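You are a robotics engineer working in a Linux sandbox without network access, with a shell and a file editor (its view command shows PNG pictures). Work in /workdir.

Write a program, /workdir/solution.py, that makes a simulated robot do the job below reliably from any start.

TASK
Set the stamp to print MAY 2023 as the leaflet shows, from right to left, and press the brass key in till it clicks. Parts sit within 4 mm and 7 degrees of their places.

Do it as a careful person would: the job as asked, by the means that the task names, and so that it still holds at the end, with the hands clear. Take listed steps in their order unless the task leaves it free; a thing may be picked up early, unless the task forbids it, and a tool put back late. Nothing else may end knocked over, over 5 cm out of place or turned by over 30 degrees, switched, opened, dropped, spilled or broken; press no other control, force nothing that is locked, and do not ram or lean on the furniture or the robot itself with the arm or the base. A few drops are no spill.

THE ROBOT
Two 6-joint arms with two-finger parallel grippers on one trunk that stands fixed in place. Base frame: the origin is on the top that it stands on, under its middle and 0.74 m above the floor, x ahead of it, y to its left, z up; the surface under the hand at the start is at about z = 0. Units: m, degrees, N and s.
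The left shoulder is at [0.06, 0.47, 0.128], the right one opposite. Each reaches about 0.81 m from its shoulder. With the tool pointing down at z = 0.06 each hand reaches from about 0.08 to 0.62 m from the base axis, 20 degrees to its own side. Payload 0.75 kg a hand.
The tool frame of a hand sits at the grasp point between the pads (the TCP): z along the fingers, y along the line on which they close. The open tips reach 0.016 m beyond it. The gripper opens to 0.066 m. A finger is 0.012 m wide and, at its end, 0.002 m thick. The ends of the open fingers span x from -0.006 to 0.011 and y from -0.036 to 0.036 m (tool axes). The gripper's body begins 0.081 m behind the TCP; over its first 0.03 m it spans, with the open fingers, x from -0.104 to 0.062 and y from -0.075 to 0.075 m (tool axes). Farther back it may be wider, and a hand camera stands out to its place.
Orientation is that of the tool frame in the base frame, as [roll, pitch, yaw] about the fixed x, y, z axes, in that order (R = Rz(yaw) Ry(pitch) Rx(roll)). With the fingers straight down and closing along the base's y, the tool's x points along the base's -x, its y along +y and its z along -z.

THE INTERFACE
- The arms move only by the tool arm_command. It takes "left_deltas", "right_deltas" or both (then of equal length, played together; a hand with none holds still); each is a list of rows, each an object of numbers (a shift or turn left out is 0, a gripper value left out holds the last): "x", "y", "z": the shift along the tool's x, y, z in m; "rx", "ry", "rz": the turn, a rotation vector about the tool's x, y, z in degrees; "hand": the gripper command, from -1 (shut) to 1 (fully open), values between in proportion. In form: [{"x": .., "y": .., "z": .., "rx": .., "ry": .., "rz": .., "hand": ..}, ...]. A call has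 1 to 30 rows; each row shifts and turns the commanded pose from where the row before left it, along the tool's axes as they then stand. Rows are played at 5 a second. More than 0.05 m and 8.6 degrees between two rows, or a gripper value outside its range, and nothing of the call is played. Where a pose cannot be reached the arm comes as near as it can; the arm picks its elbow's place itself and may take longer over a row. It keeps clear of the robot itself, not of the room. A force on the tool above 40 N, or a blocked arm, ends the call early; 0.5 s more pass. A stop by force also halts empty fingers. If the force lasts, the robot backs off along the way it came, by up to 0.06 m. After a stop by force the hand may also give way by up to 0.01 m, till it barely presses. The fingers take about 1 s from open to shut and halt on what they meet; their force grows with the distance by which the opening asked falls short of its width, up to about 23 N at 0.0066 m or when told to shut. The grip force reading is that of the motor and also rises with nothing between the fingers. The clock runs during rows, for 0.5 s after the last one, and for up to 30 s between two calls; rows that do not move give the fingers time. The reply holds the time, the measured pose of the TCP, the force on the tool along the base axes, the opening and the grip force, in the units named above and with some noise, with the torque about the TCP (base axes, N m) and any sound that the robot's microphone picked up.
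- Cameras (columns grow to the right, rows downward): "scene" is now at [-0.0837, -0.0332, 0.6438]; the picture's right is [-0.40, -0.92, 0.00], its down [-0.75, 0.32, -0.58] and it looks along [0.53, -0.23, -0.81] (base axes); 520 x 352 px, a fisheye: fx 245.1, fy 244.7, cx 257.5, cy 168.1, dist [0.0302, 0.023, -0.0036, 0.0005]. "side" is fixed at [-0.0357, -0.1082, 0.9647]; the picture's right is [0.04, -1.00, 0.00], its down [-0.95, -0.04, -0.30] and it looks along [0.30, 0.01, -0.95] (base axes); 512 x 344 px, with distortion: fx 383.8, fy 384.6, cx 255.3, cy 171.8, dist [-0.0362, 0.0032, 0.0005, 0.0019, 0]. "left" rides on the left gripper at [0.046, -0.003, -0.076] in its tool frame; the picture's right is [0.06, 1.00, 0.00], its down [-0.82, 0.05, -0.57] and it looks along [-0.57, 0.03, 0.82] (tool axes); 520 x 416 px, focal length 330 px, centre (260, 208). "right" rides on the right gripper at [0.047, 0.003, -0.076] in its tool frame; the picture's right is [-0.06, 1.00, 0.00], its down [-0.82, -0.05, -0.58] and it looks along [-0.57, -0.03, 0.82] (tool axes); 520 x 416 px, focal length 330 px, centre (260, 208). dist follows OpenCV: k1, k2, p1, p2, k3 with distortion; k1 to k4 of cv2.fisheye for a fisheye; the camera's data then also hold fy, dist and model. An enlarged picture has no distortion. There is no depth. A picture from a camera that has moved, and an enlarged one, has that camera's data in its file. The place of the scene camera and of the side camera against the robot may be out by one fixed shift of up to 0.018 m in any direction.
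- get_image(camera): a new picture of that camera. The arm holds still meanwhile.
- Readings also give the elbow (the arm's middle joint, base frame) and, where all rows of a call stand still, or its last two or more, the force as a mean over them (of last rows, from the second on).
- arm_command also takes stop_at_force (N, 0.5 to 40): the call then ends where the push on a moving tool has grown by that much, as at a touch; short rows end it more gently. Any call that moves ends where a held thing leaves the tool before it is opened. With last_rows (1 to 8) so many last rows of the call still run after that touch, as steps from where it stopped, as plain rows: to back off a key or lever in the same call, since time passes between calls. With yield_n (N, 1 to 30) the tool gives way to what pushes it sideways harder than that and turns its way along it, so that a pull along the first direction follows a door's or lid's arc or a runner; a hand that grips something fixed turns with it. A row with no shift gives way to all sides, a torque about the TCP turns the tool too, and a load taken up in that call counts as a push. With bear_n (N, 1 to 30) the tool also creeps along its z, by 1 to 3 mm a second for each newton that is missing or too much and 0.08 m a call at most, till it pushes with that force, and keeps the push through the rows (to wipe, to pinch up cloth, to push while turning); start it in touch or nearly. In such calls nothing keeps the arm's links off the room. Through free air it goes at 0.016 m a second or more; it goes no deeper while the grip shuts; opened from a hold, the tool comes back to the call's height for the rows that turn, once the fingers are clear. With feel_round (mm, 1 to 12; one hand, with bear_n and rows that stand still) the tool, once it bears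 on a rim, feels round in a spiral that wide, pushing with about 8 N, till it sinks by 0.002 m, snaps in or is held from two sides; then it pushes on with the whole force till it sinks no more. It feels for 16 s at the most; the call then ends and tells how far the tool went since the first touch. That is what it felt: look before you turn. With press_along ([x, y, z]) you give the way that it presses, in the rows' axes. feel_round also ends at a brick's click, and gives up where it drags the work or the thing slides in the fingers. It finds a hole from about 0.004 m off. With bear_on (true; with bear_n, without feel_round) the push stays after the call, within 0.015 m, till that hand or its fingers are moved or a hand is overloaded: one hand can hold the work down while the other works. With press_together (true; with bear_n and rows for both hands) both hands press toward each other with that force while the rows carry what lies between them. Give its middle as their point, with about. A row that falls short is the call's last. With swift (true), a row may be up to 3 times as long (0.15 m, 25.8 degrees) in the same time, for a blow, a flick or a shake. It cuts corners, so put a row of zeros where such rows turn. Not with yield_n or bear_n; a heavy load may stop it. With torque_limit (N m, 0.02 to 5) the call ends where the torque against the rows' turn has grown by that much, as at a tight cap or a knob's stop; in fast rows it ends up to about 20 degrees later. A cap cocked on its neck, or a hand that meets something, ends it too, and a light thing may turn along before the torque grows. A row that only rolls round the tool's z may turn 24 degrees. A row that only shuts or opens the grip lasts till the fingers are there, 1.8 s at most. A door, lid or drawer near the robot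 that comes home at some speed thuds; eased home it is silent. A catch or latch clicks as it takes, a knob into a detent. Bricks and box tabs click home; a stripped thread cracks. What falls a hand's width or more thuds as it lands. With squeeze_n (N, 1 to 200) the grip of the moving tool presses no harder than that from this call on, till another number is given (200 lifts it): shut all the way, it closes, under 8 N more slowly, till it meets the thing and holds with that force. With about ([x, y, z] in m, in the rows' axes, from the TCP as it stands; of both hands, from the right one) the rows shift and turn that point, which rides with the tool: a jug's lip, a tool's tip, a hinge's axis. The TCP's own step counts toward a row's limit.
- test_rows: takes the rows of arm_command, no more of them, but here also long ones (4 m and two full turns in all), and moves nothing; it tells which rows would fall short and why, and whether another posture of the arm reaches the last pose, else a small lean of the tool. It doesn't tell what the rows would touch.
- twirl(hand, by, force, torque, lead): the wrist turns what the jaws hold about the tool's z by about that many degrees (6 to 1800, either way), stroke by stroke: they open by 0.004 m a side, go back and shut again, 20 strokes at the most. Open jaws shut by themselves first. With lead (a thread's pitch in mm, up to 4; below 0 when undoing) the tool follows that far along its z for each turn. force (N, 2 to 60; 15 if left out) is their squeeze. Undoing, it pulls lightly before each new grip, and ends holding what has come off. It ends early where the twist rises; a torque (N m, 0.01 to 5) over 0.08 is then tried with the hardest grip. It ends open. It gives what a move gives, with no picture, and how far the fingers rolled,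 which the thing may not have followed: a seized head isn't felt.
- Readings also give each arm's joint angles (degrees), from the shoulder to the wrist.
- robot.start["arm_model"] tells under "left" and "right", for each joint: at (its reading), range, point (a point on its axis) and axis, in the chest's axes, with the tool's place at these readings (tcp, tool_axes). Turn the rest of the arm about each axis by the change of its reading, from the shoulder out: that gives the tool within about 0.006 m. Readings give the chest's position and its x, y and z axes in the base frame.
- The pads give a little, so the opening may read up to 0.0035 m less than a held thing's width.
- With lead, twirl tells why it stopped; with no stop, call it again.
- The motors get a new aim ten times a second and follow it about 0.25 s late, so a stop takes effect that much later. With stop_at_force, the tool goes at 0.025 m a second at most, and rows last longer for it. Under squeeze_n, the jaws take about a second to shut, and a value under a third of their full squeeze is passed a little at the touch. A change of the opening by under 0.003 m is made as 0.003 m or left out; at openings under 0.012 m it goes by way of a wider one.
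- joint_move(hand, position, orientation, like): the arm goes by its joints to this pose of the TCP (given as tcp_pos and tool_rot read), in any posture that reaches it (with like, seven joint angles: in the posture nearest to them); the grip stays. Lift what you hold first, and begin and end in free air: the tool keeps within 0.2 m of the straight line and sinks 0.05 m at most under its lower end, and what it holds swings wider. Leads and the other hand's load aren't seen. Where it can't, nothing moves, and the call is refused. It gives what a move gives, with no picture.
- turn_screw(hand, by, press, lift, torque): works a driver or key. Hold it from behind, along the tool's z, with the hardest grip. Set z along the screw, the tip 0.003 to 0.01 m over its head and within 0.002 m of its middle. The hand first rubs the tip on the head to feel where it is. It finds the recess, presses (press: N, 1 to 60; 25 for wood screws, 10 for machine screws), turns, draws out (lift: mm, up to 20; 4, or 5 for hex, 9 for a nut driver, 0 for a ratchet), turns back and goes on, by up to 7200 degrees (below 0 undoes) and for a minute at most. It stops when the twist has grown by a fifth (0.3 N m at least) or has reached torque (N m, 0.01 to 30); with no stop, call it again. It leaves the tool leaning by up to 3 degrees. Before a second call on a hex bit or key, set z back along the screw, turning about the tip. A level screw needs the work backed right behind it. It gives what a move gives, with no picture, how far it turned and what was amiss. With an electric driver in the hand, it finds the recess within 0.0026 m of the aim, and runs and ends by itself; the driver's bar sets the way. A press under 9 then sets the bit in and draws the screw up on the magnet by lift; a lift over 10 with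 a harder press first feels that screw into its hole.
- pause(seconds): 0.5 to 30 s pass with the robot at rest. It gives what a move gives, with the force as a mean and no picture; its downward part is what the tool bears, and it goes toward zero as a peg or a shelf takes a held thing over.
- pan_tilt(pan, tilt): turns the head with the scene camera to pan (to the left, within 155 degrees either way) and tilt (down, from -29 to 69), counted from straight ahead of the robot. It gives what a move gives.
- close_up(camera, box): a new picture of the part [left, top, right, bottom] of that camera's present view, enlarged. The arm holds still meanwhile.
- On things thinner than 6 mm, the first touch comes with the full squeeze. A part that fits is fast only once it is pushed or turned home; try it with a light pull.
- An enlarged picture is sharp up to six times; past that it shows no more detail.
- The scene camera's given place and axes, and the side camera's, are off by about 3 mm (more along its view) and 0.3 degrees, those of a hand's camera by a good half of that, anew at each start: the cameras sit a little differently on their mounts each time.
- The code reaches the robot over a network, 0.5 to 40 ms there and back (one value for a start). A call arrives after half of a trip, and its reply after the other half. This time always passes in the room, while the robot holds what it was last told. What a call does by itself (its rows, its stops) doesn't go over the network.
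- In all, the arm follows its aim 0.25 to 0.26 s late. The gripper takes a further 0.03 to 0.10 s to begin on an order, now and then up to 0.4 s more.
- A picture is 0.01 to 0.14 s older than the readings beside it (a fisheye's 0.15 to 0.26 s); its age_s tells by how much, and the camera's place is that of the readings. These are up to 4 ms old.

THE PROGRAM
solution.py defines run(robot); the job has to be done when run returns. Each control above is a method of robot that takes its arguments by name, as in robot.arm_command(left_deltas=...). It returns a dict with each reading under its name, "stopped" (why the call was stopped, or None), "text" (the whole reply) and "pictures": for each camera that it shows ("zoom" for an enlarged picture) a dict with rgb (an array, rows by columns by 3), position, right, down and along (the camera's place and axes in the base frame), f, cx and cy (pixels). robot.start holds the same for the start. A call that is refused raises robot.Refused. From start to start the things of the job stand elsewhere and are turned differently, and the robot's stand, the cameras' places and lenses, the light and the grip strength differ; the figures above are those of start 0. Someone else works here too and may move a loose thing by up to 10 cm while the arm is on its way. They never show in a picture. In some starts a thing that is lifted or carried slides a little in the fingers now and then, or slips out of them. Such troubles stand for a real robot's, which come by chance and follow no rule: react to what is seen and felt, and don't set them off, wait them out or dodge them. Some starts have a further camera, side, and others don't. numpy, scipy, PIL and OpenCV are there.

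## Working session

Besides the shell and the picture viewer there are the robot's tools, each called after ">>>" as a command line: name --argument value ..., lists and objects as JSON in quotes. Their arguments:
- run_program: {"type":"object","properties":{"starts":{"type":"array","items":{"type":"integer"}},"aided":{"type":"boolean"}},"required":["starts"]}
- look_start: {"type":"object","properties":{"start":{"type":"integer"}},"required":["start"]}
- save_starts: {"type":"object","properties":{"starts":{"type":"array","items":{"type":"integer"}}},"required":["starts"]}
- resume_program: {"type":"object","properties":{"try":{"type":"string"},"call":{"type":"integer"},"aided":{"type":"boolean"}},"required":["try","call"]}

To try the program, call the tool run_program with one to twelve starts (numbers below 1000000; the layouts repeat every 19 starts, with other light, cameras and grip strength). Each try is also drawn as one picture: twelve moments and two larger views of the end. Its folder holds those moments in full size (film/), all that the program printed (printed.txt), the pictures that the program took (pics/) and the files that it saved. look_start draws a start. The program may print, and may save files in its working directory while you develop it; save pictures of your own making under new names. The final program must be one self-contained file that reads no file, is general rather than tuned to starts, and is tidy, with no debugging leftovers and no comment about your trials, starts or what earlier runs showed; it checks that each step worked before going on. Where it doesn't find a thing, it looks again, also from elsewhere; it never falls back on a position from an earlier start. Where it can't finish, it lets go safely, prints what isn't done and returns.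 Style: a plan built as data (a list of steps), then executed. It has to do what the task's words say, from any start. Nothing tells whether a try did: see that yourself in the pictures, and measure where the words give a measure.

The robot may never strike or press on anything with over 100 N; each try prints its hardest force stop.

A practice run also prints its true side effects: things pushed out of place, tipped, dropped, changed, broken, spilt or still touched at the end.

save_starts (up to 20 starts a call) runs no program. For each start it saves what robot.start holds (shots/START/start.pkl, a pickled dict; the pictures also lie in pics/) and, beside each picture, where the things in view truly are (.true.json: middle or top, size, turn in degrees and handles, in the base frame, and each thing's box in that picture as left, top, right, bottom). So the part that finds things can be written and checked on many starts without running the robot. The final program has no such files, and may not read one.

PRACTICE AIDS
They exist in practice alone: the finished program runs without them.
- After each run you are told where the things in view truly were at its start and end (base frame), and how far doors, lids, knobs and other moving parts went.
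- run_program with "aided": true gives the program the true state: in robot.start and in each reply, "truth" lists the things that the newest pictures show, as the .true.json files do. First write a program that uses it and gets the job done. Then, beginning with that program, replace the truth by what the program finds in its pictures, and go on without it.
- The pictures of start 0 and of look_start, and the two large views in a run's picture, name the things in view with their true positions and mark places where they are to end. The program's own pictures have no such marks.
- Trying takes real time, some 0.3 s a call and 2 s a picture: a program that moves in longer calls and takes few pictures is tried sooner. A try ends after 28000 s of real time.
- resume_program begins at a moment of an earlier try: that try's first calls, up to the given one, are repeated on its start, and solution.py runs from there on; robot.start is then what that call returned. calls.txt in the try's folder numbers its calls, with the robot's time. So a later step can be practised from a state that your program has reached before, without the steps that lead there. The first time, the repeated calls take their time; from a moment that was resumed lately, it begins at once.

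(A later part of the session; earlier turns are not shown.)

```bash
cd /workdir/dev; cat p5_hand.py p6_arm.py
```

```text
# ---------------------------------------------------------------- the gripper
# The tip frame has the tool's axes and lies between the ends of the fingers.

TIP = pose([3.3 * MM, 0, 15.8 * MM])
FULL_OPENING, PAD = 66 * MM, 0.75 * MM
HOVER = 100 * MM        # height of the tip between one place and the next


def grip_for(opening):
    return float(np.clip(2 * opening / FULL_OPENING - 1, -1, 1))


def raised(tips):
    """The poses from which the hand comes straight down to these."""
    tips = tips.copy()
    tips[..., 2, 3] = np.maximum(tips[..., 2, 3], HOVER)
    return tips


def finger_section(back, opening, side):
    """The corners of a finger this far behind its end: inner and outer on the -x side, outer and inner on the +x side."""
    inner = opening / 2 + PAD
    outer = inner + 2.3 * MM + 0.34 * back
    low, high = -5.15 * MM - 0.15 * back, 5.15 * MM + 0.235 * back
    return np.array([[low, inner, -back], [low, outer, -back], [high, outer, -back], [high, inner, -back]]) * [1, side, 1]


def finger_points(opening, backs):
    """Points along the edges of both fingers, these many mm behind their ends."""
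    sections = [finger_section(back * MM, opening, side) for back in backs for side in (1, -1)]
    return np.vstack(sections + [section[1:3].mean(0) for section in sections])


# The lowest edges of the gripper's body, of its camera and of the wrist.
BODY = np.vstack([finger_points(34 * MM, (42, 58, 75)),
                  [(x * MM, y * MM, z * MM) for x, z, half in ((-36, -97, 75), (36, -97, 75), (-72, -97, 24), (-107, -97, 24),
                                                               (-107, -135, 24), (60, -92, 14), (66, -125, 14))
                   for y in np.linspace(-half, half, half // 12 + 1)]])

LOADED_HAND = np.vstack([BODY, finger_points(FULL_OPENING, (0, 30)), CORNERS * 12 * MM])


def finger_model(opening):
    segments = []
    for side in (1, -1):
        end, root = finger_section(0, opening, side), finger_section(25 * MM, opening, side)
        chain = [root[0], end[0], end[3], end[2], root[2]][::side]
        segments += [(a, b, BRIGHTER) for a, b in zip(chain, chain[1:])]
    return lambda view, T: (edges_of(segments, 0.7 * MM), ())


def hide_fingers(view, tip, opening):
    """Marks the fingers as blind spots of a hand's picture."""
    for side in (1, -1):
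        corners = np.vstack([finger_section(back, opening, side) for back in (0, 75 * MM)])
        cv2.fillConvexPoly(view.blind, cv2.convexHull(np.int32(view.project(carry(tip, corners)))), 1)
    view.blind = cv2.dilate(view.blind, np.ones((round(0.012 * view.f) | 1,) * 2))


def fit_held(view, tip, held, screens):
    """Where the picture shows a held part in the tip frame.

    One picture tells little of its distance, so it is taken to have slid up or down and turned on the pads, if at all.
    """
    screens = [box.moved(inverse(tip)) for box in screens if box.distance(tip[:3, 3]) < 30 * MM]
    view = copy.copy(view)
    view.T = inverse(tip) @ view.T
    up = tip[2, :3]

    def refit(rise, roll, doubt):
        doubt[:3, :3] += np.outer(up, up) * MM ** 2
        T = align([view], nudged(held.T, np.r_[rise * up, roll * Y]), box_model(held.size, screens), doubt, [6, 4, 2, 2]).T
        return scored(view, held.name, T, screens)

    def merit(part):
        slide = twist_between(held.T, part.T)
        return part.score - 60 * np.linalg.norm(np.cross(slide[:3], up)) - 12 * abs(slide[:3] @ up) - 0.3 * abs(slide[4])
    stayed = refit(0, 0, spread([0.1, 0.3, 0.1], [0.5, 1, 0.5]))
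    if stayed.score > held.score - 0.05:
        return stayed
    slides = itertools.product(np.arange(-6, 11, 2) * MM, np.arange(-16, 17, 8) * DEG)
    slid = max((refit(*slide, spread(0.3, [0.5, 4, 0.5])) for slide in slides), key=merit)
    return slid if merit(slid) > merit(stayed) + 0.1 else stayed


# ---------------------------------------------------------------- the arms

JOINT_LOW = np.array([-76.3, -60, 20, -110, 12, -173]) * DEG
JOINT_HIGH = np.array([76.3, 80, 160, 110, 123, 173]) * DEG
JOINT_EASE = np.array([2.5, 10, 25, 30, 25, 10]) * DEG
ELBOW_ROOM = 0.118      # how far the upper arm may swing out sideways, beyond the robot's own width
COLUMN = ((0.094, 0.048, 0.029), (0.03, 0.095, 0.04))      # radius, height and berth of the arm's foot and waist
SAG = np.array([0, 1.15, 0.25, 0, 0, 0]) * DEG      # how far the joints hang below their command
PLAY = np.array([0.18, 1.9, 0.8, 0.12, 0.4, 0.12]) * DEG       # how far a command turns back before a joint follows
STIFFNESS = np.array([43, 200, 200, 10, 37, 10])      # N m a radian
# What the readings may be out by: the six joints, the shoulder's pose and the camera's pose on the hand.
FIRST_DOUBT = np.diag(np.r_[[2.5 * DEG] * 6, np.array([12, 12, 3]) * MM, [0.5 * DEG] * 3, [2 * MM] * 3, [0.25 * DEG] * 3] ** 2)
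WOBBLE = spread(0.4, 0.1)
Sighting = namedtuple("Sighting", "joints camera weight")


class Setback(Exception):
    """Something went wrong that a fresh look and another attempt may mend."""


class Arm:
    """One arm in the bench frame. Each picture of its camera refines the model of its readings' errors."""

    def __init__(self, robot, side):
        self.robot, self.side = robot, side
        model = robot.start["arm_model"][side]
        points = np.vstack([np.array(model["point"])[1::2], model["tcp"]])
        self.shoulder = pose(points[0] + robot.start["chest position"])
        self.links = np.linalg.norm(np.diff(points, axis=0), axis=1)
        self.note(robot.start)
        self.aim, self.lead = self.joints, np.zeros(6)      # the command is their sum; the lead takes up the play
        self.mounts = [inverse(self.shoulder @ self.chain(self.joints)) @ camera_pose(robot.start["pictures"][side])]
        self.fingers, self.fingers_seen = inverse(self.mounts[0]) @ TIP, 0.0
        self.base, self.fix = np.eye(4), np.eye(4)
        self.give = 1.1 * MM        # by how much the opening reads less than the width of what is held
        self.errors, self.doubt, self.sightings, self.tint = np.zeros(18), FIRST_DOUBT, [], None

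    # Kinematics

    def chain(self, joints):
        """The tool's pose from the shoulder."""
        q = np.moveaxis(joints, -1, 0)
        upper, fore, hand = (pose(length * Z) for length in self.links)
        return spin(2, q[0]) @ spin(1, q[1]) @ upper @ spin(1, q[2]) @ fore @ spin(2, q[3]) @ spin(1, q[4]) @ spin(2, q[5]) @ hand

    def solve(self, T):
        """The joints, elbow up, that give the tool this pose from the shoulder."""
        upper, fore, hand = self.links
        x, y, z = np.moveaxis(T[..., :3, 3] - hand * T[..., :3, 2], -1, 0)
        elbow = np.arccos(np.clip((x * x + y * y + z * z - upper ** 2 - fore ** 2) / (2 * upper * fore), -1, 1))
        waist = np.arctan2(y, x)
        lift = np.arctan2(np.hypot(x, y), z) - np.arctan2(fore * np.sin(elbow), upper + fore * np.cos(elbow))
        W = spin(1, -lift - elbow) @ spin(2, -waist) @ T
        return np.stack([waist, lift, elbow, np.arctan2(W[..., 1, 2], W[..., 0, 2]),
                         np.arccos(np.clip(W[..., 2, 2], -1, 1)), np.arctan2(W[..., 2, 1], -W[..., 2, 0])], -1)

    @property
    def mount(self):
        first = self.mounts[0]
        return nudged(first, np.mean([twist_between(first, mount) for mount in self.mounts], 0))

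    def ends(self, errors):
        """The true poses of the shoulder on the bench and of the camera on the hand."""
        return nudged(self.base @ self.shoulder, errors[6:12]), nudged(TIP @ inverse(self.fingers), errors[12:])

    def camera_at(self, joints, errors):
        root, mount = self.ends(errors)
        return root @ self.chain(joints + errors[:6]) @ mount

    def tip_at(self, joints):
        return self.fix @ self.camera_at(joints, self.errors) @ self.fingers

    def joints_for(self, tips):
        root, mount = self.ends(self.errors)
        return self.solve(inverse(self.fix @ root) @ tips @ inverse(mount @ self.fingers)) - self.errors[:6]

    def strain(self, tips):
        """The cost of these poses for nearing the joints' limits, the arm's own column or a wall beside it."""
        joints = self.joints_for(tips)
        room = np.minimum(joints - JOINT_LOW, JOINT_HIGH - joints) / JOINT_EASE
        cost = 0.5 * penalty(room, 0, 1).sum(-1)
        waist, lift = np.moveaxis((joints + self.errors[:6])[..., :2], -1, 0)
        swing = self.links[0] * np.sin(lift - 11 * DEG) * np.sin(waist) * np.sign(self.shoulder[1, 3])
        cost += penalty(ELBOW_ROOM - swing, 0, 30 * MM)
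        folded = joints[..., 2] > 100 * DEG
        points = carry(self.chain(joints[folded] - SAG) @ TIP, np.vstack([BODY, finger_points(36 * MM, (0, 20))]))
        radius, z = np.hypot(points[..., 0], points[..., 1]), points[..., 2] + self.shoulder[2, 3]
        gaps = [np.hypot(np.maximum(radius - wide, 0), np.maximum(z - high, 0)) - berth for wide, high, berth in COLUMN]
        cost[folded] += 2 * penalty(np.min(gaps, (0, -1)), -6 * MM, 20 * MM)
        return cost

    @property
    def tip(self):
        return self.tip_at(self.joints)

    # Calibration

    def bench_seen(self, joints, cameras):
        """Where the model puts the bench for each true camera pose, as twists, and their slopes by the errors."""
        twists = []
        for errors in self.errors + np.vstack([np.zeros(18), 1e-5 * np.eye(18)]):
            T = self.camera_at(joints, errors) @ inverse(cameras)
            twists.append(np.c_[T[:, :3, 3], turn_vector(T[:, :3, :3])])
        return twists[0], np.stack(twists[1:] - twists[0], -1) / 1e-5

    def calibrate(self):
        joints, cameras, weights = map(np.array, zip(*self.sightings))
        prior = inverse(FIRST_DOUBT)
        for round_ in range(5):
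            twists, slopes = self.bench_seen(joints, cameras)
            misfit = twists[:, None] @ weights @ twists[..., None] * bool(round_)
            pull = np.swapaxes(slopes, 1, 2) @ weights / (1 + misfit / 20)
            self.doubt = inverse(prior + (pull @ slopes).sum(0))
            self.errors = self.errors - self.doubt @ (prior @ self.errors + (pull @ twists[..., None]).sum(0)[:, 0])

    def see(self, screens=(), held=None):
        """A picture from the hand, placed by the edges of the bench. A held part is given in the tip frame."""
        picture = self.robot.get_image(camera=self.side)["pictures"][self.side]
        self.mounts.append(inverse(self.shoulder @ self.chain(self.joints)) @ camera_pose(picture))
        joints = self.solve(inverse(self.shoulder) @ camera_pose(picture) @ inverse(self.mount))
        if self.fingers_seen < 0.96 and self.opening > FULL_OPENING - MM:
            self.find_fingers(picture)
        view = View(picture, self.camera_at(joints, self.errors))
        hide_fingers(view, view.T @ self.fingers, self.opening)
        if held:
            cover(view.blind, view, Box(view.T @ self.fingers @ held.T, held.size + 6 * MM))
        slopes = self.bench_seen(joints[None], view.T[None])[1][0]
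        wobble = lever(-view.eye) @ WOBBLE @ lever(-view.eye).T
        fit = locate_bench(view, slopes @ self.doubt @ slopes.T + wobble, screens)
        view.T = inverse(fit.T) @ view.T
        if fit.support > (0.4 if len(self.sightings) > 3 else 0.6):
            self.sightings.append(Sighting(joints, view.T, fit.information @ inverse(np.eye(6) + wobble @ fit.information)))
            self.calibrate()
            self.fix = view.T @ inverse(self.camera_at(joints, self.errors))
        self.joints = joints
        if self.tint is None:
            self.tint = slate_tint(view)
        return self.finish(picture)

    def finish(self, picture):
        view = View(picture, self.tip @ inverse(self.fingers))
        hide_fingers(view, self.tip, self.opening)
        if self.tint is not None:
            view.log -= self.tint
        return view

    def zoom(self, view, point, radius):
        """An enlargement of the picture just taken, round a point."""
        half = radius * view.f / view.depth(point)
        middle = np.clip(view.project(point), half, view.size - half)
        box = [int(edge) for edge in np.r_[middle - half, middle + half]]
        return self.finish(self.robot.close_up(camera=self.side, box=box)["pictures"]["zoom"])

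    def find_fingers(self, picture):
        """Measures where the open fingers end, as seen from the camera."""
        view, model, fits = View(picture, inverse(self.fingers)), finger_model(self.opening), []
        for farther in np.arange(-10, 11, 2.5) * MM:
            T = pose(farther * unit(-view.eye))
            shift = view.T[:3, :2] @ best_shift(view, T, model, 20) * view.depth(T[:3, 3]) / view.f
            fits.append(align([view], shifted(T, shift), model, spread(2.5, 0.1), [4, 3, 2, 2]))
        fit = max(fits, key=lambda fit: fit.support)
        if fit.support > max(self.fingers_seen, 0.85):
            self.fingers, self.fingers_seen = self.fingers @ fit.T, fit.support

    # Motion

    def note(self, reply):
        turned = Rotation.from_euler("xyz", reply[self.side + "_tool_rot"], degrees=True).as_matrix()
        self.joints = self.solve(inverse(self.shoulder) @ pose(reply[self.side + "_tcp_pos"], turned))
        self.opening = reply[self.side + "_opening"]
        self.force = np.array(reply[self.side + "_contact_force"])
        self.reply = reply

    def rows(self, path):
        """The rows that take the command through these joint angles."""
        poses = self.chain(np.vstack([self.aim + self.lead, path]))
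        steps = inverse(poses[:-1]) @ poses[1:]
        values = np.c_[steps[:, :3, 3], turn_vector(steps[:, :3, :3]) / DEG]
        return [dict(zip(("x", "y", "z", "rx", "ry", "rz"), row)) for row in values.tolist()]

    def command(self, rows, **options):
        self.note(self.robot.arm_command(**{self.side + "_deltas": rows}, **options))
        return self.reply["stopped"]

    def paced(self, path, stride):
        """A path of joint angles from the present command, cut into even rows that start and end gently."""
        path = np.vstack([self.aim + self.lead, path])
        steps = np.array([list(row.values()) for row in self.rows(path[1:])])
        effort = np.maximum(np.linalg.norm(steps[:, :3], axis=1) / stride, np.linalg.norm(steps[:, 3:], axis=1) / 7.5)
        way = np.r_[0, np.cumsum(effort + 1e-9)]
        count = np.arange(int(way[-1] + 2.9) if way[-1] > 0.3 else 1)
        marks = np.cumsum(np.minimum(np.minimum(0.5 + 0.4 * count, 0.25 + 0.4 * count[::-1]), 1))
        return np.stack([np.interp(marks / marks[-1] * way[-1], way, angles) for angles in path.T], 1)

    def follow(self, path, stride):
        """Takes the aim through these joint angles; the command of each joint leads it by half of the play."""
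        leads = [self.lead]
        for step in np.diff(np.vstack([self.aim, path]), axis=0):
            leads.append(np.clip(leads[-1] + 20 * step, -PLAY / 2, PLAY / 2))
        commands = self.paced(np.add(path, leads[1:]), stride)
        for piece in np.array_split(commands, -(-len(commands) // 30)):
            stopped = self.command(self.rows(piece))
            self.aim, self.lead = piece[-1] - leads[-1], leads[-1]
            if stopped:
                self.back_off()
                raise Setback(f"the {self.side} arm was stopped: {stopped}")

    def shift(self, twist, stride=15 * MM):
        """Moves the aim straight by as much as the tip is to move, but never far beyond joints that are held up."""
        path = self.joints_for(np.array([nudged(self.tip, share * twist) for share in np.linspace(0, 1, 9)]))
        self.follow(path[1:] + np.clip(self.aim + SAG - path[0], -1.5 * DEG, 1.5 * DEG) - SAG, stride)

    def rise(self):
        self.shift(np.r_[0, 0, max(HOVER - self.tip[2, 3], 0) + 10 * MM, 0, 0, 0], 25 * MM)
        if np.abs(self.joints - self.aim - SAG).max() > 2 * DEG:      # the robot has cut a command short
            self.go_by_joints(self.joints - SAG)

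    def settle(self, goal, across, above=1 * MM, below=1.5 * MM, tries=10):
        """Brings the tip to a pose by the readings, if it can to within across (in x and y), above and below of it."""
        for attempt in range(tries + 1):
            miss = twist_between(self.tip, goal)
            off = np.r_[np.abs(miss[:2]) > across, not -above < miss[2] < below, [np.linalg.norm(miss[3:]) > 1 * DEG] * 3]
            if attempt == tries or not off.any():
                break
            self.shift(miss * np.where(off, 0.85, [0.5, 0.5, 0, 0.5, 0.5, 0.5]))
        if np.any(np.abs(miss) > np.r_[np.ones(2) * across + 2 * MM, above + 4 * MM, [3 * DEG] * 3]):
            raise Setback(f"the {self.side} hand does not get to its place")

    def lower(self, goal):
        """Comes down toward a pose in short steps, till the tip is there or held up. Gives the height that is left."""
        lag = 0.0
        while lag < 6 * MM and twist_between(self.tip, goal)[2] < -1.2 * MM:
            miss, height = twist_between(self.tip, goal), self.tip[2, 3]
            miss[2] = np.clip(miss[2], -4.5 * MM, -3 * MM)
            self.shift(miss * [0.5, 0.5, 1, 0.5, 0.5, 0.5], 5 * MM)
            lag = max(lag - miss[2] - 1.5 * (height - self.tip[2, 3]), 0)
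        return self.tip[2, 3] - goal[2, 3]

    def creep(self, *stations):
        """Takes the tip through places, given from where it is, in short steps that each make up for the last one's miss."""
        start, way = self.tip, np.array([np.zeros(3), *stations])
        for a, b in zip(way, way[1:]):
            for place in np.linspace(a, b, int(np.linalg.norm(b - a) / (4.5 * MM)) + 2)[1:]:
                self.shift(twist_between(self.tip, shifted(start, place)), 5 * MM)

    def bear(self, force, goal):
        """Adds to the downward push of the tip by flexing each joint as that force would, and steers it back over a goal."""
        slopes = (self.tip_at(self.joints + 1e-5 * np.eye(6))[:, 2, 3] - self.tip[2, 3]) / 1e-5
        back = self.joints_for(nudged(self.tip, twist_between(self.tip, goal) * [1, 1, 0, 1, 1, 1])) - self.joints
        self.follow([self.aim + back - slopes * force / STIFFNESS], 6 * MM)

    def route(self, start, goal, terrain):
        """Commands for the joints from those at start to a pose, arching over what stands between."""
        tips = self.tip_at(np.linspace(start, self.joints_for(goal), 41))
        arch = np.sin(np.linspace(0, np.pi, 41)) ** 0.5
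        lack = np.maximum((10 + 20 * arch) * MM - terrain.headroom(tips, LOADED_HAND), 0)
        lack = sliding_window_view(np.pad(lack, 4), 9).max(1)
        tips[:, 2, 3] += np.convolve(np.pad(lack, 2, "edge"), np.ones(5) / 5, "valid")
        return self.joints_for(np.concatenate([tips, goal[None]])) - SAG

    def travel(self, goal, terrain):
        self.follow(self.route(self.aim + SAG, goal, terrain), 40 * MM)

    def can_visit(self, goal, terrain, opening):
        """Asks the robot whether it can go over a pose and down to it."""
        path = np.vstack([self.route(self.aim + SAG, raised(goal), terrain)[::3], self.joints_for(goal) - SAG])
        rows = [dict(row, hand=grip_for(opening)) for row in self.rows(path)]
        return "every row is in reach" in self.robot.test_rows(**{self.side + "_deltas": rows})

    def open_to(self, opening):
        """Opens or shuts the fingers."""
        self.command([{"hand": grip_for(opening)}])

    def go_by_joints(self, joints):
        T = self.shoulder @ self.chain(joints)
        angles = Rotation.from_matrix(T[:3, :3]).as_euler("xyz", degrees=True)
        self.note(self.robot.joint_move(hand=self.side, position=T[:3, 3].tolist(), orientation=angles.tolist(),
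                                        like=list(self.reply[self.side + "_joint angles"])))
        self.aim, self.lead = joints, np.zeros(6)

    def back_off(self):
        """Lifts the hand after a call that did not run as commanded, and commands it afresh from there."""
        up = self.tip[2, :3] * np.clip(HOVER + 15 * MM - self.tip[2, 3], 10 * MM, 0.12) / 4
        self.command([dict(zip("xyz", up.tolist()))] * 4)
        self.go_by_joints(self.joints - SAG)

    @property
    def rest(self):
        """The joints at which the arm is out of the way."""
        return self.solve(inverse(self.shoulder) @ pose([0.28, np.copysign(0.44, self.shoulder[1, 3]), 0.27]) @ spin(1, np.pi))
```

```bash
cd /workdir/dev; cat p7_plan.py
```

```text
# ---------------------------------------------------------------- choosing grips and places to regrip
# A grip is the pose of the hand's tip in the part's frame: one of the directions, shifted by one of the offsets.

LEANS, YAWS = np.arange(-55, 56, 5) * DEG, np.arange(0, 360, 15) * DEG
HAND_POSES = spin(2, YAWS)[:, None] @ spin(1, np.pi + LEANS)
DIRECTIONS = np.concatenate([pose(axes=next(R for R in SQUARE_TURNS if R[:, 1] @ axis > 0.5)) @ spin(1, np.arange(0, 360, 5) * DEG)
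                             for axis in AXES])
OFFSETS = np.array([pose([x * MM, 0, z * MM]) for x in range(-7, 8) for z in np.arange(-7.5, 7, 1.5)])
RESTS = np.array([spin(2, YAWS) @ pose(axes=next(R for R in SQUARE_TURNS if R[2] @ axis > 0.5)) for axis in AXES])
ROW_TOP = FLOOR + BLOCK_HEIGHT + RELIEF
FINGER_OUTLINE = np.vstack([finger_section(back * MM, 0, 1)[[0, 3]] for back in range(0, 36, 2)])
TRANSFER = 2.5      # the cost of picking a part up once more
Choice = namedtuple("Choice", "cost arm grip opening")


def face_up(T):
    """Which of the axes of a part at rest points up."""
    return int(np.argmax(AXES @ T[2, :3]))


def on_holder(part):
    return CRADLE.height_over(part.place[None] * [1, 1, 0])[0] > 0


def hand_costs(arm, tips, terrain):
    """The cost of coming down to these poses, for all but the ends of the fingers."""
    lean = np.arccos(np.clip(-tips[..., 2, 2], -1, 1))
    cost = 0.4 * (lean / (45 * DEG)) ** 2 + np.maximum(arm.strain(tips), arm.strain(raised(tips)))
    return cost + penalty(terrain.headroom(tips, BODY), 4 * MM, 16 * MM)


def hold_costs(size, grips):
    """The cost of grips for how little of the pads lies on the part, and how far from its middle."""
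    backs, widths = np.meshgrid(np.arange(1, 26, 2) * MM, np.arange(-8, 11, 1.5) * MM)
    on_pad = (widths > -5.15 * MM - 0.15 * backs) & (widths < 5.15 * MM + 0.235 * backs)
    pad = np.stack([widths, 0 * backs, -backs], -1)[on_pad]
    touch = (np.abs(carry(np.float32(grips), np.float32(pad))) < size / 2).all(-1)
    middle = carry(grips, (touch @ pad / np.maximum(touch.sum(-1, keepdims=True), 1))[..., None, :])[..., 0, :]
    return 1.5 * penalty(3.0 * touch.sum(-1), 25, 170) + 0.3 * (np.linalg.norm(middle, axis=-1) / (8 * MM)) ** 2


def floor_room(size, up, grips):
    """How far the fingers' ends stay above the surface on which the part rests with this axis up."""
    return (carry(grips, FINGER_OUTLINE[:2]) @ up).min(-1) + np.abs(up) @ size / 2


def slot_room(tips, slot):
    """How far the fingers stay above the rails, and from the part on the right."""
    points = carry(tips, FINGER_OUTLINE)
    beside = np.maximum(points[..., 1] - slot.place[1] + slot.size[1] / 2, points[..., 2] - ROW_TOP - 2 * MM)
    return points[..., 2].min(-1) - RAIL_TOP, beside.min(-1)


def usable(R):
    """Whether the fingers close level and point down steeply enough."""
    return (np.abs(R[..., 2, 1]) < 0.15) & (R[..., 2, 2] < -np.cos(LEANS[-1] + 2 * DEG))


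def free_places(obstacles):
    """Places on the slate with room to set a part down, spread out."""
    places = grid(np.arange(-60, 125, 10) * MM, np.arange(-250, 255, 10) * MM, SLATE_TOP).reshape(-1, 3)
    room = np.minimum(np.min([box.distance(places + 5 * MM * Z) for box in obstacles], 0), 60 * MM)
    merit = np.where(room > 34 * MM, room - 0.1 * np.abs(places[:, 1]), -np.inf)
    chosen = []
    while len(chosen) < 18 and merit.max() > -np.inf:
        chosen.append(places[merit.argmax()])
        merit[np.linalg.norm(places - chosen[-1], axis=1) < 55 * MM] = -np.inf
    return np.array(chosen)


class Planner:
    """The cheapest way to get one part into its slot, by way of the slate where it has to be turned or handed over.

    A part goes into the slot only from standing upright, where its character can be read.
    """

    def __init__(self, arms, slot, terrain, obstacles, taken):
        self.arms, self.slot, self.terrain, self.obstacles = arms, slot, terrain, obstacles
        size = slot.size
        flips = [pose(axes=R) for R in HALF_TURNS]
        self.slots = slot.T @ np.array(flips[:4 if slot.reversible else 2 if slot.name in ("0", *PLAIN) else 1])
        self.upright = (np.abs(AXES[:, 2]) if slot.reversible else AXES[:, 2]) > 0.5
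        self.grips = DIRECTIONS[:, None] @ OFFSETS
        self.hold = hold_costs(size, self.grips)
        self.floor = np.array([penalty(floor_room(size, up, self.grips), 1.5 * MM, 4.5 * MM) for up in AXES])
        self.insert = np.full((len(arms),) + self.hold.shape, np.inf)
        apt = (self.hold < np.inf) & usable(self.slots[:, None] @ DIRECTIONS).any(0)[:, None]
        self.insert[:, apt] = [self.insert_costs(arm, self.grips[apt], 1).min(0) for arm in arms]
        places = free_places(obstacles + taken)
        self.rests = np.array([[shifted(rest, place + np.abs(up) @ size / 2 * Z) for up, rest in zip(AXES, RESTS)]
                               for place in places])
        R = (RESTS[:, :, None] @ DIRECTIONS)[..., :3, :3]
        yaw = np.round(np.arctan2(-R[..., 0, 1], R[..., 1, 1]) / YAWS[1]).astype(int) % len(YAWS)
        lean = np.clip(np.round((np.arctan2(R[..., 2, 0], -R[..., 2, 2]) - LEANS[0]) / (5 * DEG)), 0, len(LEANS) - 1).astype(int)
        tips = np.array([shifted(HAND_POSES, place + 6 * MM * Z) for place in places])
        reach = np.array([np.where(usable(R), hand_costs(arm, tips, terrain)[:, yaw, lean], np.inf) for arm in arms])
        reach[:, LABEL.distance(places) < 15 * MM] += 0.7 * (slot.name in PLAIN)        # bare metal shows badly on white
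        self.values = np.full(self.rests.shape[:3], np.inf)       # by place, face up and yaw
        for _ in range(4):
            stage = (reach + self.values[..., None]).min((1, 3))
            self.stage = (stage[..., None] + self.floor).min(1) + TRANSFER
            take = np.stack([self.grip_costs(face).min(-1) for face in range(6)], 1)
            self.values = (reach + take[:, None, :, None]).min((0, -1))

    def insert_costs(self, arm, grips, margin):
        """By pose of the slot and grip, the cost of setting the part; margin 1 leaves room for a grip that comes out amiss."""
        tips = self.slots[:, None] @ grips
        over, beside = slot_room(tips, self.slot)
        costs = penalty(over, (0.3 + 1.2 * margin) * MM, 4.5 * MM) + 1.5 * penalty(beside, (margin - 0.3) * MM, 3 * MM)
        good = (costs < np.inf) & usable(tips) & (np.abs(tips[..., 0, 1]) > 0.5)
        costs[good] += 2 * hand_costs(arm, shifted(tips[good], 2 * MM * margin * Y), self.terrain)
        return np.where(good, costs, np.inf)

    def grip_costs(self, face):
        """By arm, direction and offset, the cost from gripping a part that rests with this face up to the end."""
        return self.hold + self.floor[face] + (np.minimum(self.stage, self.insert) if self.upright[face] else self.stage)

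    def choices(self, part):
        """Ways to pick the part up, the best first, one for each arm and direction."""
        tips = part.T @ DIRECTIONS
        ways = np.flatnonzero(usable(tips))
        near = [box for box in self.obstacles + [SLATE] if box.distance(part.place) < 50 * MM
                and box.corners()[:, 2].max() > level_of(part.place) + MM]
        wedging = 20 * on_holder(part) * (1 + tips[:, 2, 2:3])
        found = []
        for arm, costs in zip(self.arms, self.grip_costs(face_up(part.T)) + wedging):
            for way, reach in zip(ways, hand_costs(arm, shifted(tips[ways], -2 * MM * Z), self.terrain)):
                found.append((reach + costs[way].min(), arm, way, costs[way]))
        ready = []
        for bound, arm, way, costs in sorted(found, key=lambda f: f[0]) + [(np.inf,) * 4]:
            ready.sort(key=lambda choice: choice.cost)
            while ready and ready[0].cost < bound:
                yield ready.pop(0)
            if bound == np.inf:
                return
            grips = self.grips[way, costs < np.inf]
            tips = part.T @ grips
            costs = costs[costs < np.inf] + hand_costs(arm, tips, self.terrain)
            width = np.abs(DIRECTIONS[way, :3, 1]) @ part.size
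            options = []
            for gap, extra in ((6 * MM, 0), (2.5 * MM, 0.4)):
                fingers = np.vstack([finger_points(width + 2 * g, (0, 3, 6, 10, 14, 19, 24, 30, 36)) for g in (0, gap)])
                room = np.min([box.distance(carry(tips, fingers)).min(-1) for box in near] + [np.ones(len(tips))], 0)
                total = costs + extra + 2 * penalty(room, 1 * MM, 6 * MM)
                options.append(Choice(total.min(), arm, grips[total.argmin()], width + 2 * gap))
            ready.append(min(options, key=lambda choice: choice.cost))

    def targets(self, arm, grip, may_insert):
        """Poses to which a part in this grip can go, the best first, and whether each is the slot."""
        rests = self.rests.reshape(-1, 4, 4)
        floor = np.array([penalty(floor_room(self.slot.size, up, grip), 0, 4.5 * MM) for up in AXES])
        stage = (self.values + floor[:, None]).ravel() + TRANSFER + np.linalg.norm(rests[:, :2, 3], axis=1)
        stage += np.where(usable(rests @ grip), hand_costs(arm, rests @ grip, self.terrain), np.inf)
        insert = np.where(may_insert, self.insert_costs(arm, grip[None], 0)[:, 0], np.inf)
        poses, costs = np.concatenate([self.slots, rests]), np.r_[np.minimum(insert, np.where(insert < np.inf, TRANSFER, np.inf)), stage]
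        return [(poses[i], i < len(self.slots)) for i in np.argsort(costs) if costs[i] < np.inf]


VIEW_POSES = (spin(2, YAWS)[:, None, None] @ spin(1, np.pi + np.array([-30, -15, 0, 15, 30]) * DEG)[:, None]
              @ spin(0, np.array([-30, -15, 0, 15, 30]) * DEG)).reshape(-1, 4, 4)


def viewpoints(arm, point, distance, terrain, wish):
    """Poses of the tip from which the camera sees a point between the open fingers, the best first."""
    tips = shifted(VIEW_POSES, point) @ pose([0.3 * distance, 0, -distance])
    costs = hand_costs(arm, tips, terrain) + penalty(terrain.headroom(tips, LOADED_HAND), 15 * MM, 30 * MM) + wish(tips)
    return [tips[i] for i in np.argsort(costs) if costs[i] < np.inf]
```

```bash
cd /workdir/dev; cat p8_job.py
```

```text
# ---------------------------------------------------------------- the job

NEAR_TILES = [(x, y) for x in (0.125, -0.065) for y in (0.27, 0.09, -0.09, -0.27)]
FAR_TILES = [(0.3, y) for y in (0.36, 0.18, 0, -0.18, -0.36)] + [(x, y) for x in (0.125, -0.065) for y in (0.45, -0.45)]
# Where a hand looks to learn its errors: the point (y toward its own side), and the camera's heading and slope.
CALIBRATION_VIEWS = [((0.0, 0.03), 90, 20), ((0.04, 0.03), 20, 40), ((0.05, 0.06), -50, 15),
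                     ((0.09, 0.22), -80, 40), ((0.0, 0.22), 170, 25), ((0.0, 0.05), 130, 45)]


class Failure(Exception):
    """The job cannot be finished."""


class Listener:
    """The robot, with a note of what its microphone picks up in any call."""

    def __init__(self, robot):
        self.robot, self.start, self.sounds = robot, robot.start, ""

    def __getattr__(self, control):
        def call(**arguments):
            try:
                reply = getattr(self.robot, control)(**arguments)
            except self.robot.Refused as refusal:
                raise Setback(f"{control} was refused: {refusal}") from refusal
            self.sounds += str(reply.get("heard", ""))
            return reply
        return call

    @property
    def clicked(self):
        return "snap" in self.sounds or "click" in self.sounds


def sight_lines(arm, tips, point):
    """The directions in which the camera sees a point from these poses of the tip."""
    return unit(point - (tips @ inverse(arm.fingers))[:, :3, 3])


class Job:
    def __init__(self, robot):
        self.robot = Listener(robot)
        self.arms = [Arm(self.robot, "right"), Arm(self.robot, "left")]
        self.active = None      # the arm at work; the other one is at rest
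        self.held = None        # the part in its fingers, in the frame of its tip
        self.plan, self.may_insert = None, False        # its way to the row, and whether it was read standing upright
        self.leaflet, self.loose, self.placed = [], [], []
        self.taken = []         # places where something unseen was felt
        self.misses = []        # places where a closer look found nothing
        self.row_touched = False        # whether the row has been touched since it was last looked at

    # What stands where

    @property
    def base(self):
        """The robot's base frame on the bench."""
        return np.mean([arm.ends(arm.errors)[0] @ inverse(arm.shoulder) for arm in self.arms], 0)

    def obstacles(self, but=None):
        parts = [part.box for part in self.loose + self.placed if part is not but]
        return [CRADLE, *HOLDER, *self.leaflet, *robot_boxes(self.base), *parts]

    def terrain(self, but=None):
        return Terrain(self.obstacles(but) + [SLATE], self.base)

    def see(self, arm, held=None):
        return arm.see([part.box for part in self.loose + self.placed], held)

    def scene_view(self, point, half=42):
        """An enlargement of the head's fisheye picture round a point of the slate's level."""
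        ray = unit(carry(inverse(self.head), [*point, SLATE_TOP]))
        middle = np.array([self.lens["cx"], self.lens["cy"]]) + self.lens["f"] * np.arccos(ray[2]) * unit(ray[:2])
        middle = np.clip(middle, half, np.array(self.lens["rgb"].shape[1::-1]) - half)
        box = [int(edge) for edge in np.r_[middle - half, middle + half]]
        return View(self.robot.close_up(camera="scene", box=box)["pictures"]["zoom"], self.head)

    def find_bench(self):
        """Finds the slate with the holder, and the leaflet behind them."""
        for arm in self.arms[::-1]:
            arm.go_by_joints(arm.rest)
        for pan, tilt in (0, 60), (-20, 52), (20, 52):
            self.robot.pan_tilt(pan=pan, tilt=tilt)
            self.lens = self.robot.get_image(camera="scene")["pictures"]["scene"]
            self.head = camera_pose(self.lens)
            overview = self.scene_view((0.28, 0.0), 160)
            self.head = inverse(find_slate(overview)) @ self.head
            views = [self.scene_view(point) for point in NEAR_TILES]
            T = align(views, np.eye(4), bench_model(), spread(15, 1), [40, 20, 10, 5, 3, 2]).T
            fit = align(views, T, bench_model(rails=True), spread(15, 1), [2, 2])
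            if fit.support > 0.5:
                break
        else:
            raise Failure("the slate with the holder is not to be seen")
        self.head = inverse(fit.T) @ self.head
        for view in views + [overview]:
            view.T = self.head
        self.tint = np.median([tint for tint in map(slate_tint, views) if tint is not None], 0)
        overview.log -= self.tint
        self.leaflet = [box for box in [find_leaflet(overview)] if box]
        base = self.head @ inverse(camera_pose(self.lens))
        middle = inverse(base)[:3, 3] * [1, 1, 0]
        for arm in self.arms:
            arm.base = spin(2, turn_vector(base[:3, :3])[2]) @ pose(-middle)

    def calibrate(self, side):
        """Lets a hand look at the bench from several sides, to learn how its readings are out."""
        arm = next(arm for arm in self.arms if arm.side == side)
        mirror = np.sign(arm.shoulder[1, 3])
        for (x, y), heading, slope in CALIBRATION_VIEWS:
            point = np.array([x, mirror * y, 0.03])
            line = (spin(2, -mirror * heading * DEG) @ spin(1, -slope * DEG))[:3, :3] @ -Z
            with contextlib.suppress(Setback):
                self.look_at(arm, point, 0.115, lambda tips: 8 * (1 - sight_lines(arm, tips, point) @ line) - 3 * tips[:, 2, 2])
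        if len(arm.sightings) < 3 or arm.tint is None or not arm.fingers_seen:
            raise Failure(f"the {side} hand's camera does not find the bench and the fingers")

    def survey(self, tiles=NEAR_TILES):
        """Finds the loose parts with the head's camera."""
        self.use(None)
        views = [self.scene_view(point) for point in tiles]
        for view in views:
            view.log -= self.tint
        earlier, self.loose = self.loose, [part for part in self.loose if on_holder(part)]
        self.loose += loose_parts(views, self.obstacles())
        for part, before in itertools.product(self.loose, earlier):
            part.recall(before)

    # Moving about

    def use(self, arm):
        """Makes room for this arm by sending the other one to rest."""
        if self.active not in (None, arm):
            self.active.travel(self.active.tip_at(self.active.rest), self.terrain())
        self.active = arm

    def look_at(self, arm, point, distance, wish):
        self.use(arm)
        terrain = self.terrain()
        for tip in viewpoints(arm, point, distance, terrain, wish)[:20]:
            if arm.can_visit(tip, terrain, FULL_OPENING):
                arm.travel(tip, terrain)
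                if arm.opening < FULL_OPENING - MM:
                    arm.open_to(FULL_OPENING)
                return self.see(arm)
        raise Setback(f"the {arm.side} hand has no place to look from")

    def close_look(self, arm, point, radius, wish):
        return arm.zoom(self.look_at(arm, point, 0.05 + radius, wish), point, radius)

    def search_tile(self, x, y):
        """Looks for loose parts round a point with the nearer hand's camera."""
        view = self.close_look(self.arms[int(y > 0)], np.array([x, y, SLATE_TOP]), 0.1, lambda tips: 0)
        self.loose += loose_parts([view], self.obstacles())

    def search_channel(self, name):
        """Looks for a part that has fallen into the channel, or over in it."""
        point = np.array([0, (self.row_end + CHANNEL_END) / 2, RAIL_TOP])
        arm = self.active or self.arms[1]
        view = self.close_look(arm, point, CHANNEL_END - point[1] + 25 * MM,
                               lambda tips: 8 * np.linalg.norm(sight_lines(arm, tips, point) - unit(-Y - 2 * Z), axis=1))
        self.loose = [part for part in self.loose if not on_holder(part)]
        part = part_in_channel(view, name, self.row_end, self.obstacles())
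        self.loose += [part] if part and part.score > 0.3 else []

    def likeliest(self, name):
        """The loose part that is most likely the named one. While there is none, it is looked for from more and more places."""
        def merit(part):
            misses = sum(np.linalg.norm(part.place - place) < 10 * MM for place in self.misses) * (not part.handled)
            return part.odds.get(name, -1) + 0.1 * part.upright + 0.3 * on_holder(part) + min(part.score - 0.35, 0) - 0.15 * misses
        searches = [(self.survey,), (self.survey, NEAR_TILES + FAR_TILES), (self.search_channel, name),
                    *((self.search_tile, *tile) for tile in NEAR_TILES + FAR_TILES)]
        while max(map(merit, self.loose), default=-1) < -0.3:
            if not searches:
                raise Failure(f"no {name} is to be seen")
            search, *arguments = searches.pop(0)
            with contextlib.suppress(Setback):
                search(*arguments)
        return max(self.loose, key=merit)

    def inspect(self, arm, part, near):
        """Reads a part afresh from close by, with the hand near a pose or, failing that, from another side."""
        joints, tried = arm.joints_for(near), np.zeros(3)

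        def wish(tips):
            lines = sight_lines(arm, tips, part.place)
            return (0.3 * np.linalg.norm(arm.joints_for(tips) - joints, axis=1)
                    + 5 * np.maximum(0.55 - np.abs(lines @ part.T[:3, 2]), 0) + 15 * np.maximum(lines @ tried - 0.8, 0))
        for _ in range(2):
            view = self.close_look(arm, part.place, 40 * MM, wish)
            seen = identify(view, part.place, 10 * MM, self.obstacles(part), part)
            if seen and (seen.score > 0.25 or part.handled and seen.name == part.name and seen.overlaps(part)):
                seen.recall(part)
                self.loose[self.loose.index(part)] = seen
                return seen
            tried = unit(part.place - view.eye)
        self.misses.append(part.place)
        raise Setback(f"the {part.name} is not where it was")

    # Handling a part

    @property
    def row_end(self):
        """Where the row of the parts that are set ends on the left."""
        return -CHANNEL_END + sum(part.size[1] + 0.1 * MM for part in self.placed)

    def planner(self, part):
        """Plans the way of a part to its slot: the next place of the row or, for the key, the channel's left end."""
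        y = CHANNEL_END - part.size[1] / 2 if part.name == "key" else self.row_end + part.size[1] / 2
        slot = Part(part.name, pose([0, y, FLOOR + part.size[2] / 2]))
        slot.reversible = part.reversible
        return Planner(self.arms, slot, self.terrain(part), self.obstacles(part), self.taken)

    def fetch(self, name):
        """Goes to the part that seems to be the named one and, if a close look bears that out, picks it up."""
        part = self.likeliest(name)
        if not on_holder(part):
            choice = next(self.planner(part).choices(part), None)
            if choice is None:
                raise Failure(f"no hand can get at the {name}")
            part = self.inspect(choice.arm, part, part.T @ choice.grip)
        if part.name == name or not part.upright and part.odds.get(name, -1) > -0.3:
            self.pick(part)

    def pick(self, part):
        self.plan = self.planner(part)
        for _, arm, grip, opening in itertools.islice(self.plan.choices(part), 30):
            self.use(arm)
            if arm.can_visit(part.T @ grip, self.plan.terrain, opening):
                break
        else:
            raise Failure(f"no hand can get at the {part.name}")
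        arm.travel(raised(part.T @ grip), self.terrain())
        arm.open_to(opening)
        arm.settle(shifted(part.T @ grip, 30 * MM * Z), 2 * MM, 6 * MM, 6 * MM)
        view = self.see(arm)
        screens = [SLATE] + self.plan.obstacles
        part.T = fit_resting(view, part.T, part.size, screens, 1.5)
        if edge_score(view, part.T, part.size, screens) < 0 and not on_holder(part):
            raise Setback(f"the {part.name} is not where it was")
        arm.settle(part.T @ grip, 0.8 * MM)
        arm.open_to(0)
        width = np.abs(grip[:3, 1]) @ part.size
        felt = arm.opening + arm.give
        if abs(felt - width) > 1.6 * MM:
            arm.open_to(max(opening, felt + 5 * MM))
            self.loose.remove(part)
            raise Setback(f"the fingers did not shut on the {part.name}")
        if part.name not in PLAIN:
            arm.give += 0.5 * (width - felt)
        elif abs(felt - width) > abs(felt + width - DEPTH - PLAIN_HEIGHT) + 0.2 * MM and not on_holder(part):
            arm.open_to(opening)
            arm.rise()
            part.reorient(turn(np.pi / 2 * Y))
            return self.pick(part)
        self.loose.remove(part)
        view = self.see(arm, Part(part.name, inverse(arm.tip) @ part.T))
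        T = arm.tip @ between_pads(inverse(arm.tip) @ part.T)
        T = fit_resting(view, pose(T[:3, 3], part.T[:3, :3]), part.size, screens, 1)
        self.held = Part(part.name, between_pads(inverse(arm.tip) @ T), scored(view, part.name, T, screens).score)
        self.may_insert = part.upright
        if on_holder(part):
            self.withdraw()
        arm.rise()
        self.view_held()

    def withdraw(self):
        """Draws the held part out of the channel, keeping it off its neighbour, which it would drag along."""
        arm = self.active
        depth = max(RAIL_TOP - self.held.box.moved(arm.tip).corners()[:, 2].min(), 0)
        self.row_touched = True
        arm.creep([0, 1 * MM, depth + 2 * MM], [0, 6 * MM, depth + 9 * MM])

    def view_held(self):
        """Sees where the held part is in the fingers now. Tells whether it has slid."""
        arm, before = self.active, self.held
        view = self.see(arm, before)
        if arm.opening < 4 * MM:
            raise Setback(f"the {before.name} slipped out of the fingers")
        self.held = fit_held(view, arm.tip, before, self.obstacles())
        slide = twist_between(before.T, self.held.T)
        return np.linalg.norm(slide[:3]) > 2 * MM or np.linalg.norm(slide[3:]) > 4 * DEG

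    def put(self):
        """Takes the held part to its slot or, if this grip will not do for that, to the slate."""
        arm = self.active
        for _ in range(5):
            grip = inverse(self.held.T)
            for T, is_slot in self.plan.targets(arm, grip, self.may_insert)[:30]:
                if arm.can_visit(T @ grip, self.plan.terrain, arm.opening):
                    break
            else:
                raise Failure(f"there is no place for the {self.held.name}")
            arm.travel(raised(shifted(T @ grip, 6 * MM * is_slot * Y)), self.plan.terrain)
            (self.insert if is_slot else self.set_down)(T)
            if not self.held:
                return
            arm.rise()
        raise Failure(f"the {self.held.name} cannot be put down")

    def let_go(self, T):
        """Opens the fingers and lifts the hand. Gives the part that is left at T."""
        part, width = Part(self.held.name, T, 1.0), np.abs(self.held.T[1, :3]) @ self.held.size
        part.handled, part.reversible = True, self.plan.slot.reversible
        self.active.open_to(width + 14 * MM)
        self.held = None
        self.active.rise()
        return part

    def set_down(self, T):
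        """Sets the held part down at T, unless it has slid in the fingers or something is in the way."""
        arm = self.active
        arm.settle(shifted(T @ inverse(self.held.T), 25 * MM * Z), 3 * MM, 6 * MM, 6 * MM)
        if self.view_held():
            return
        if arm.lower(shifted(T @ inverse(self.held.T), -0.5 * MM * Z)) < 6 * MM:
            self.loose.append(self.let_go(T))
        else:
            self.taken.append(Box(T, [30 * MM] * 3))
            self.plan = self.planner(self.plan.slot)

    def insert(self, T):
        """Lowers the held part into the channel a little beside its slot at T, and slides it home."""
        arm, width = self.active, self.held.size[1]
        gap = min(3 * MM, 0.4 * (CHANNEL_END - self.row_end - width))
        entry = self.row_end + gap + width / 2 - T[1, 3]
        over = RAIL_TOP - FLOOR + 3 * MM

        def tip(left, up, ahead=0.0):
            return shifted(T, [ahead, left, up]) @ inverse(self.held.T)
        self.may_insert = False
        arm.settle(tip(entry + 4 * MM, over + 22 * MM), 2 * MM, 5 * MM, 5 * MM)
        self.view_held()
        for ahead in (0, 0.6 * MM, -0.6 * MM):
            arm.settle(tip(entry + 2 * MM, over + 4 * MM), 1.5 * MM, 3 * MM, 3 * MM)
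            self.view_held()
            if self.plan.insert_costs(arm, inverse(self.held.T)[None], 0).min() == np.inf:
                return self.withdraw()
            self.row_touched = True
            arm.settle(tip(entry, over, ahead), np.array([0.4 * MM, max(gap / 2, 0.5 * MM)]), 3 * MM, 2 * MM, tries=6)
            felt = arm.lower(tip(entry, -0.5 * MM, ahead))
            self.view_held()
            seen = twist_between(T, arm.tip @ self.held.T)[2]
            if (felt + seen) / 2 < 4.5 * MM or self.robot.clicked:
                for _ in range(3):
                    way = twist_between(arm.tip, tip(-1.5 * MM * np.sign(entry), 0))[1]
                    if way * entry < 0 and not self.robot.clicked:
                        arm.shift(np.r_[0, way, 0, 0, 0, 0], 3 * MM)
                self.placed.append(self.let_go(T))
                return
            self.withdraw()

    def stands(self, part):
        """Whether a part of the row is seen to stand in its place, from where the hand is or from its left."""
        arm, screens = self.active or self.arms[1], self.obstacles(part)

        def bears_out(view):
            seen = scored(view, part.name, fit_resting(view, part.T, part.size, screens, 1.5), screens)
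            return seen.score > (0.15 if part.name in PLAIN else 0.4) and np.linalg.norm(seen.place - part.place) < 2.5 * MM
        if self.active and np.linalg.norm(arm.tip[:2, 3] - part.place[:2]) < 15 * MM:
            if bears_out(arm.zoom(self.see(arm), part.place, 40 * MM)):
                return True
        return bears_out(self.close_look(arm, part.place, 40 * MM, lambda tips: 8 * np.linalg.norm(
            sight_lines(arm, tips, part.place) - unit(-Y - 2 * Z), axis=1)))

    def check_row(self):
        """Looks at the end of the row. A part that does not stand in its place is taken for loose again."""
        if self.placed and not self.robot.clicked and not self.stands(self.placed[-1]):
            part = self.placed.pop()
            print(f"The {part.name} does not stand in its place; setting it again")
            self.search_channel(part.name)
        self.row_touched = False

    def recover(self):
        """Lifts the hand after a setback and, unless it still holds its part, looks the bench over."""
        arm, held = self.active, self.held
        if held and arm.opening > 4 * MM:
            if CRADLE.distance(arm.tip[:3, 3]) < 50 * MM:
                self.withdraw()
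            arm.rise()
            self.view_held()
            return
        self.held = None
        if arm:
            arm.rise()
        if held and CRADLE.distance(arm.tip[:3, 3] * [1, 1, 0]) < 40 * MM:
            self.row_touched = True
            self.search_channel(held.name)
        self.survey()

    def fill_row(self, count):
        """Brings one part after another into the row until this many stand there."""
        upset = False
        for _ in range(16):
            try:
                if upset:
                    self.recover()
                if not self.held:
                    self.fetch(ROW[len(self.placed)])
                if self.held:
                    self.robot.sounds = ""
                    self.put()
                if self.row_touched:
                    self.check_row()
                upset = False
            except Setback as setback:
                print(f"{setback}; looking again")
                upset = True
            if len(self.placed) == count:
                return
        raise Failure(f"the {ROW[len(self.placed)]} could not be set")

    def lock(self):
        """Presses the key in. Its ends look alike but it latches only one way up: if it does not click, it is turned over."""
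        for _ in range(4):
            for _ in range(2):
                if not self.robot.clicked:
                    with contextlib.suppress(Setback):
                        self.press_key()
            if self.robot.clicked:
                return
            print("The key does not click; turning it over")
            key = self.placed.pop()
            key.reorient(turn(np.pi * X) if key.T[2, 2] > 0 else np.eye(3))
            key.reversible = False
            self.loose.append(key)
            self.fill_row(len(ROW))
        raise Failure("the key does not click")

    def press_key(self):
        """Pushes on the key with the shut fingertips, harder and harder, till it clicks."""
        block, key = self.placed[-2:]
        tips = shifted(HAND_POSES.reshape(-1, 4, 4), key.place + key.size[2] / 2 * Z)
        room = block.box.distance(carry(tips, finger_points(0, (0, 3, 6, 9)))).min(-1)
        terrain = self.terrain()
        costs = np.array([hand_costs(arm, tips, terrain) + 0.2 * np.linalg.norm(arm.joints_for(tips) - arm.joints, axis=1)
                          for arm in self.arms]) + penalty(room, 1 * MM, 3.5 * MM) + 20 * (1 + tips[:, 2, 2])
        for k, i in zip(*np.unravel_index(np.argsort(costs, None)[:20], costs.shape)):
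            arm, tip = self.arms[k], tips[i]
            self.use(arm)
            if arm.can_visit(tip, terrain, 0):
                break
        else:
            raise Failure("no hand can get at the key")
        arm.travel(raised(tip), terrain)
        arm.open_to(0)
        arm.settle(shifted(tip, 14 * MM * Z), 1.5 * MM, 4 * MM, 4 * MM)
        self.see(arm)
        arm.settle(shifted(tip, 4 * MM * Z), 0.8 * MM, 3 * MM, 3 * MM)
        arm.shift(twist_between(arm.tip, shifted(tip, -2 * MM * Z)), 4 * MM)
        for _ in range(8):
            if self.robot.clicked or arm.force[2] > 26:
                break
            arm.bear(2.5, tip)
        arm.follow([arm.joints - SAG], 6 * MM)
        arm.rise()
        arm.open_to(FULL_OPENING)

    def finish(self):
        """Sets down what is still held and takes the hands away."""
        if self.held:
            self.may_insert = False
            self.put()
        if self.active:
            self.active.rise()
        self.use(None)


def between_pads(T):
    """The pose of a part in the tip frame as the shutting fingers leave it: midway and square between them."""
    axis = T[:3, :3] @ AXES[np.argmax(AXES @ T[1, :3])]
    return nudged(T, np.r_[0, -T[1, 3], 0, np.cross(axis, Y)])


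PLAN = [
    ("find the holder", Job.find_bench),
    ("calibrate the left hand", Job.calibrate, "left"),
    ("calibrate the right hand", Job.calibrate, "right"),
    ("find the parts", Job.survey),
    *((f"set the {name}", Job.fill_row, count) for count, name in enumerate(ROW, 1)),
    ("press the key in", Job.lock),
    ("take the hands away", Job.finish),
]


def run(robot):
    job = Job(robot)
    for number, (title, step, *arguments) in enumerate(PLAN):
        try:
            step(job, *arguments)
        except (Failure, Setback) as trouble:
            print(f"Stopped: {trouble}. Not done: {', '.join(title for title, *_ in PLAN[number:])}.")
            with contextlib.suppress(Failure, Setback):
                job.finish()
            return
    print("The stamp is set to MAY 2023 and locked.")
```

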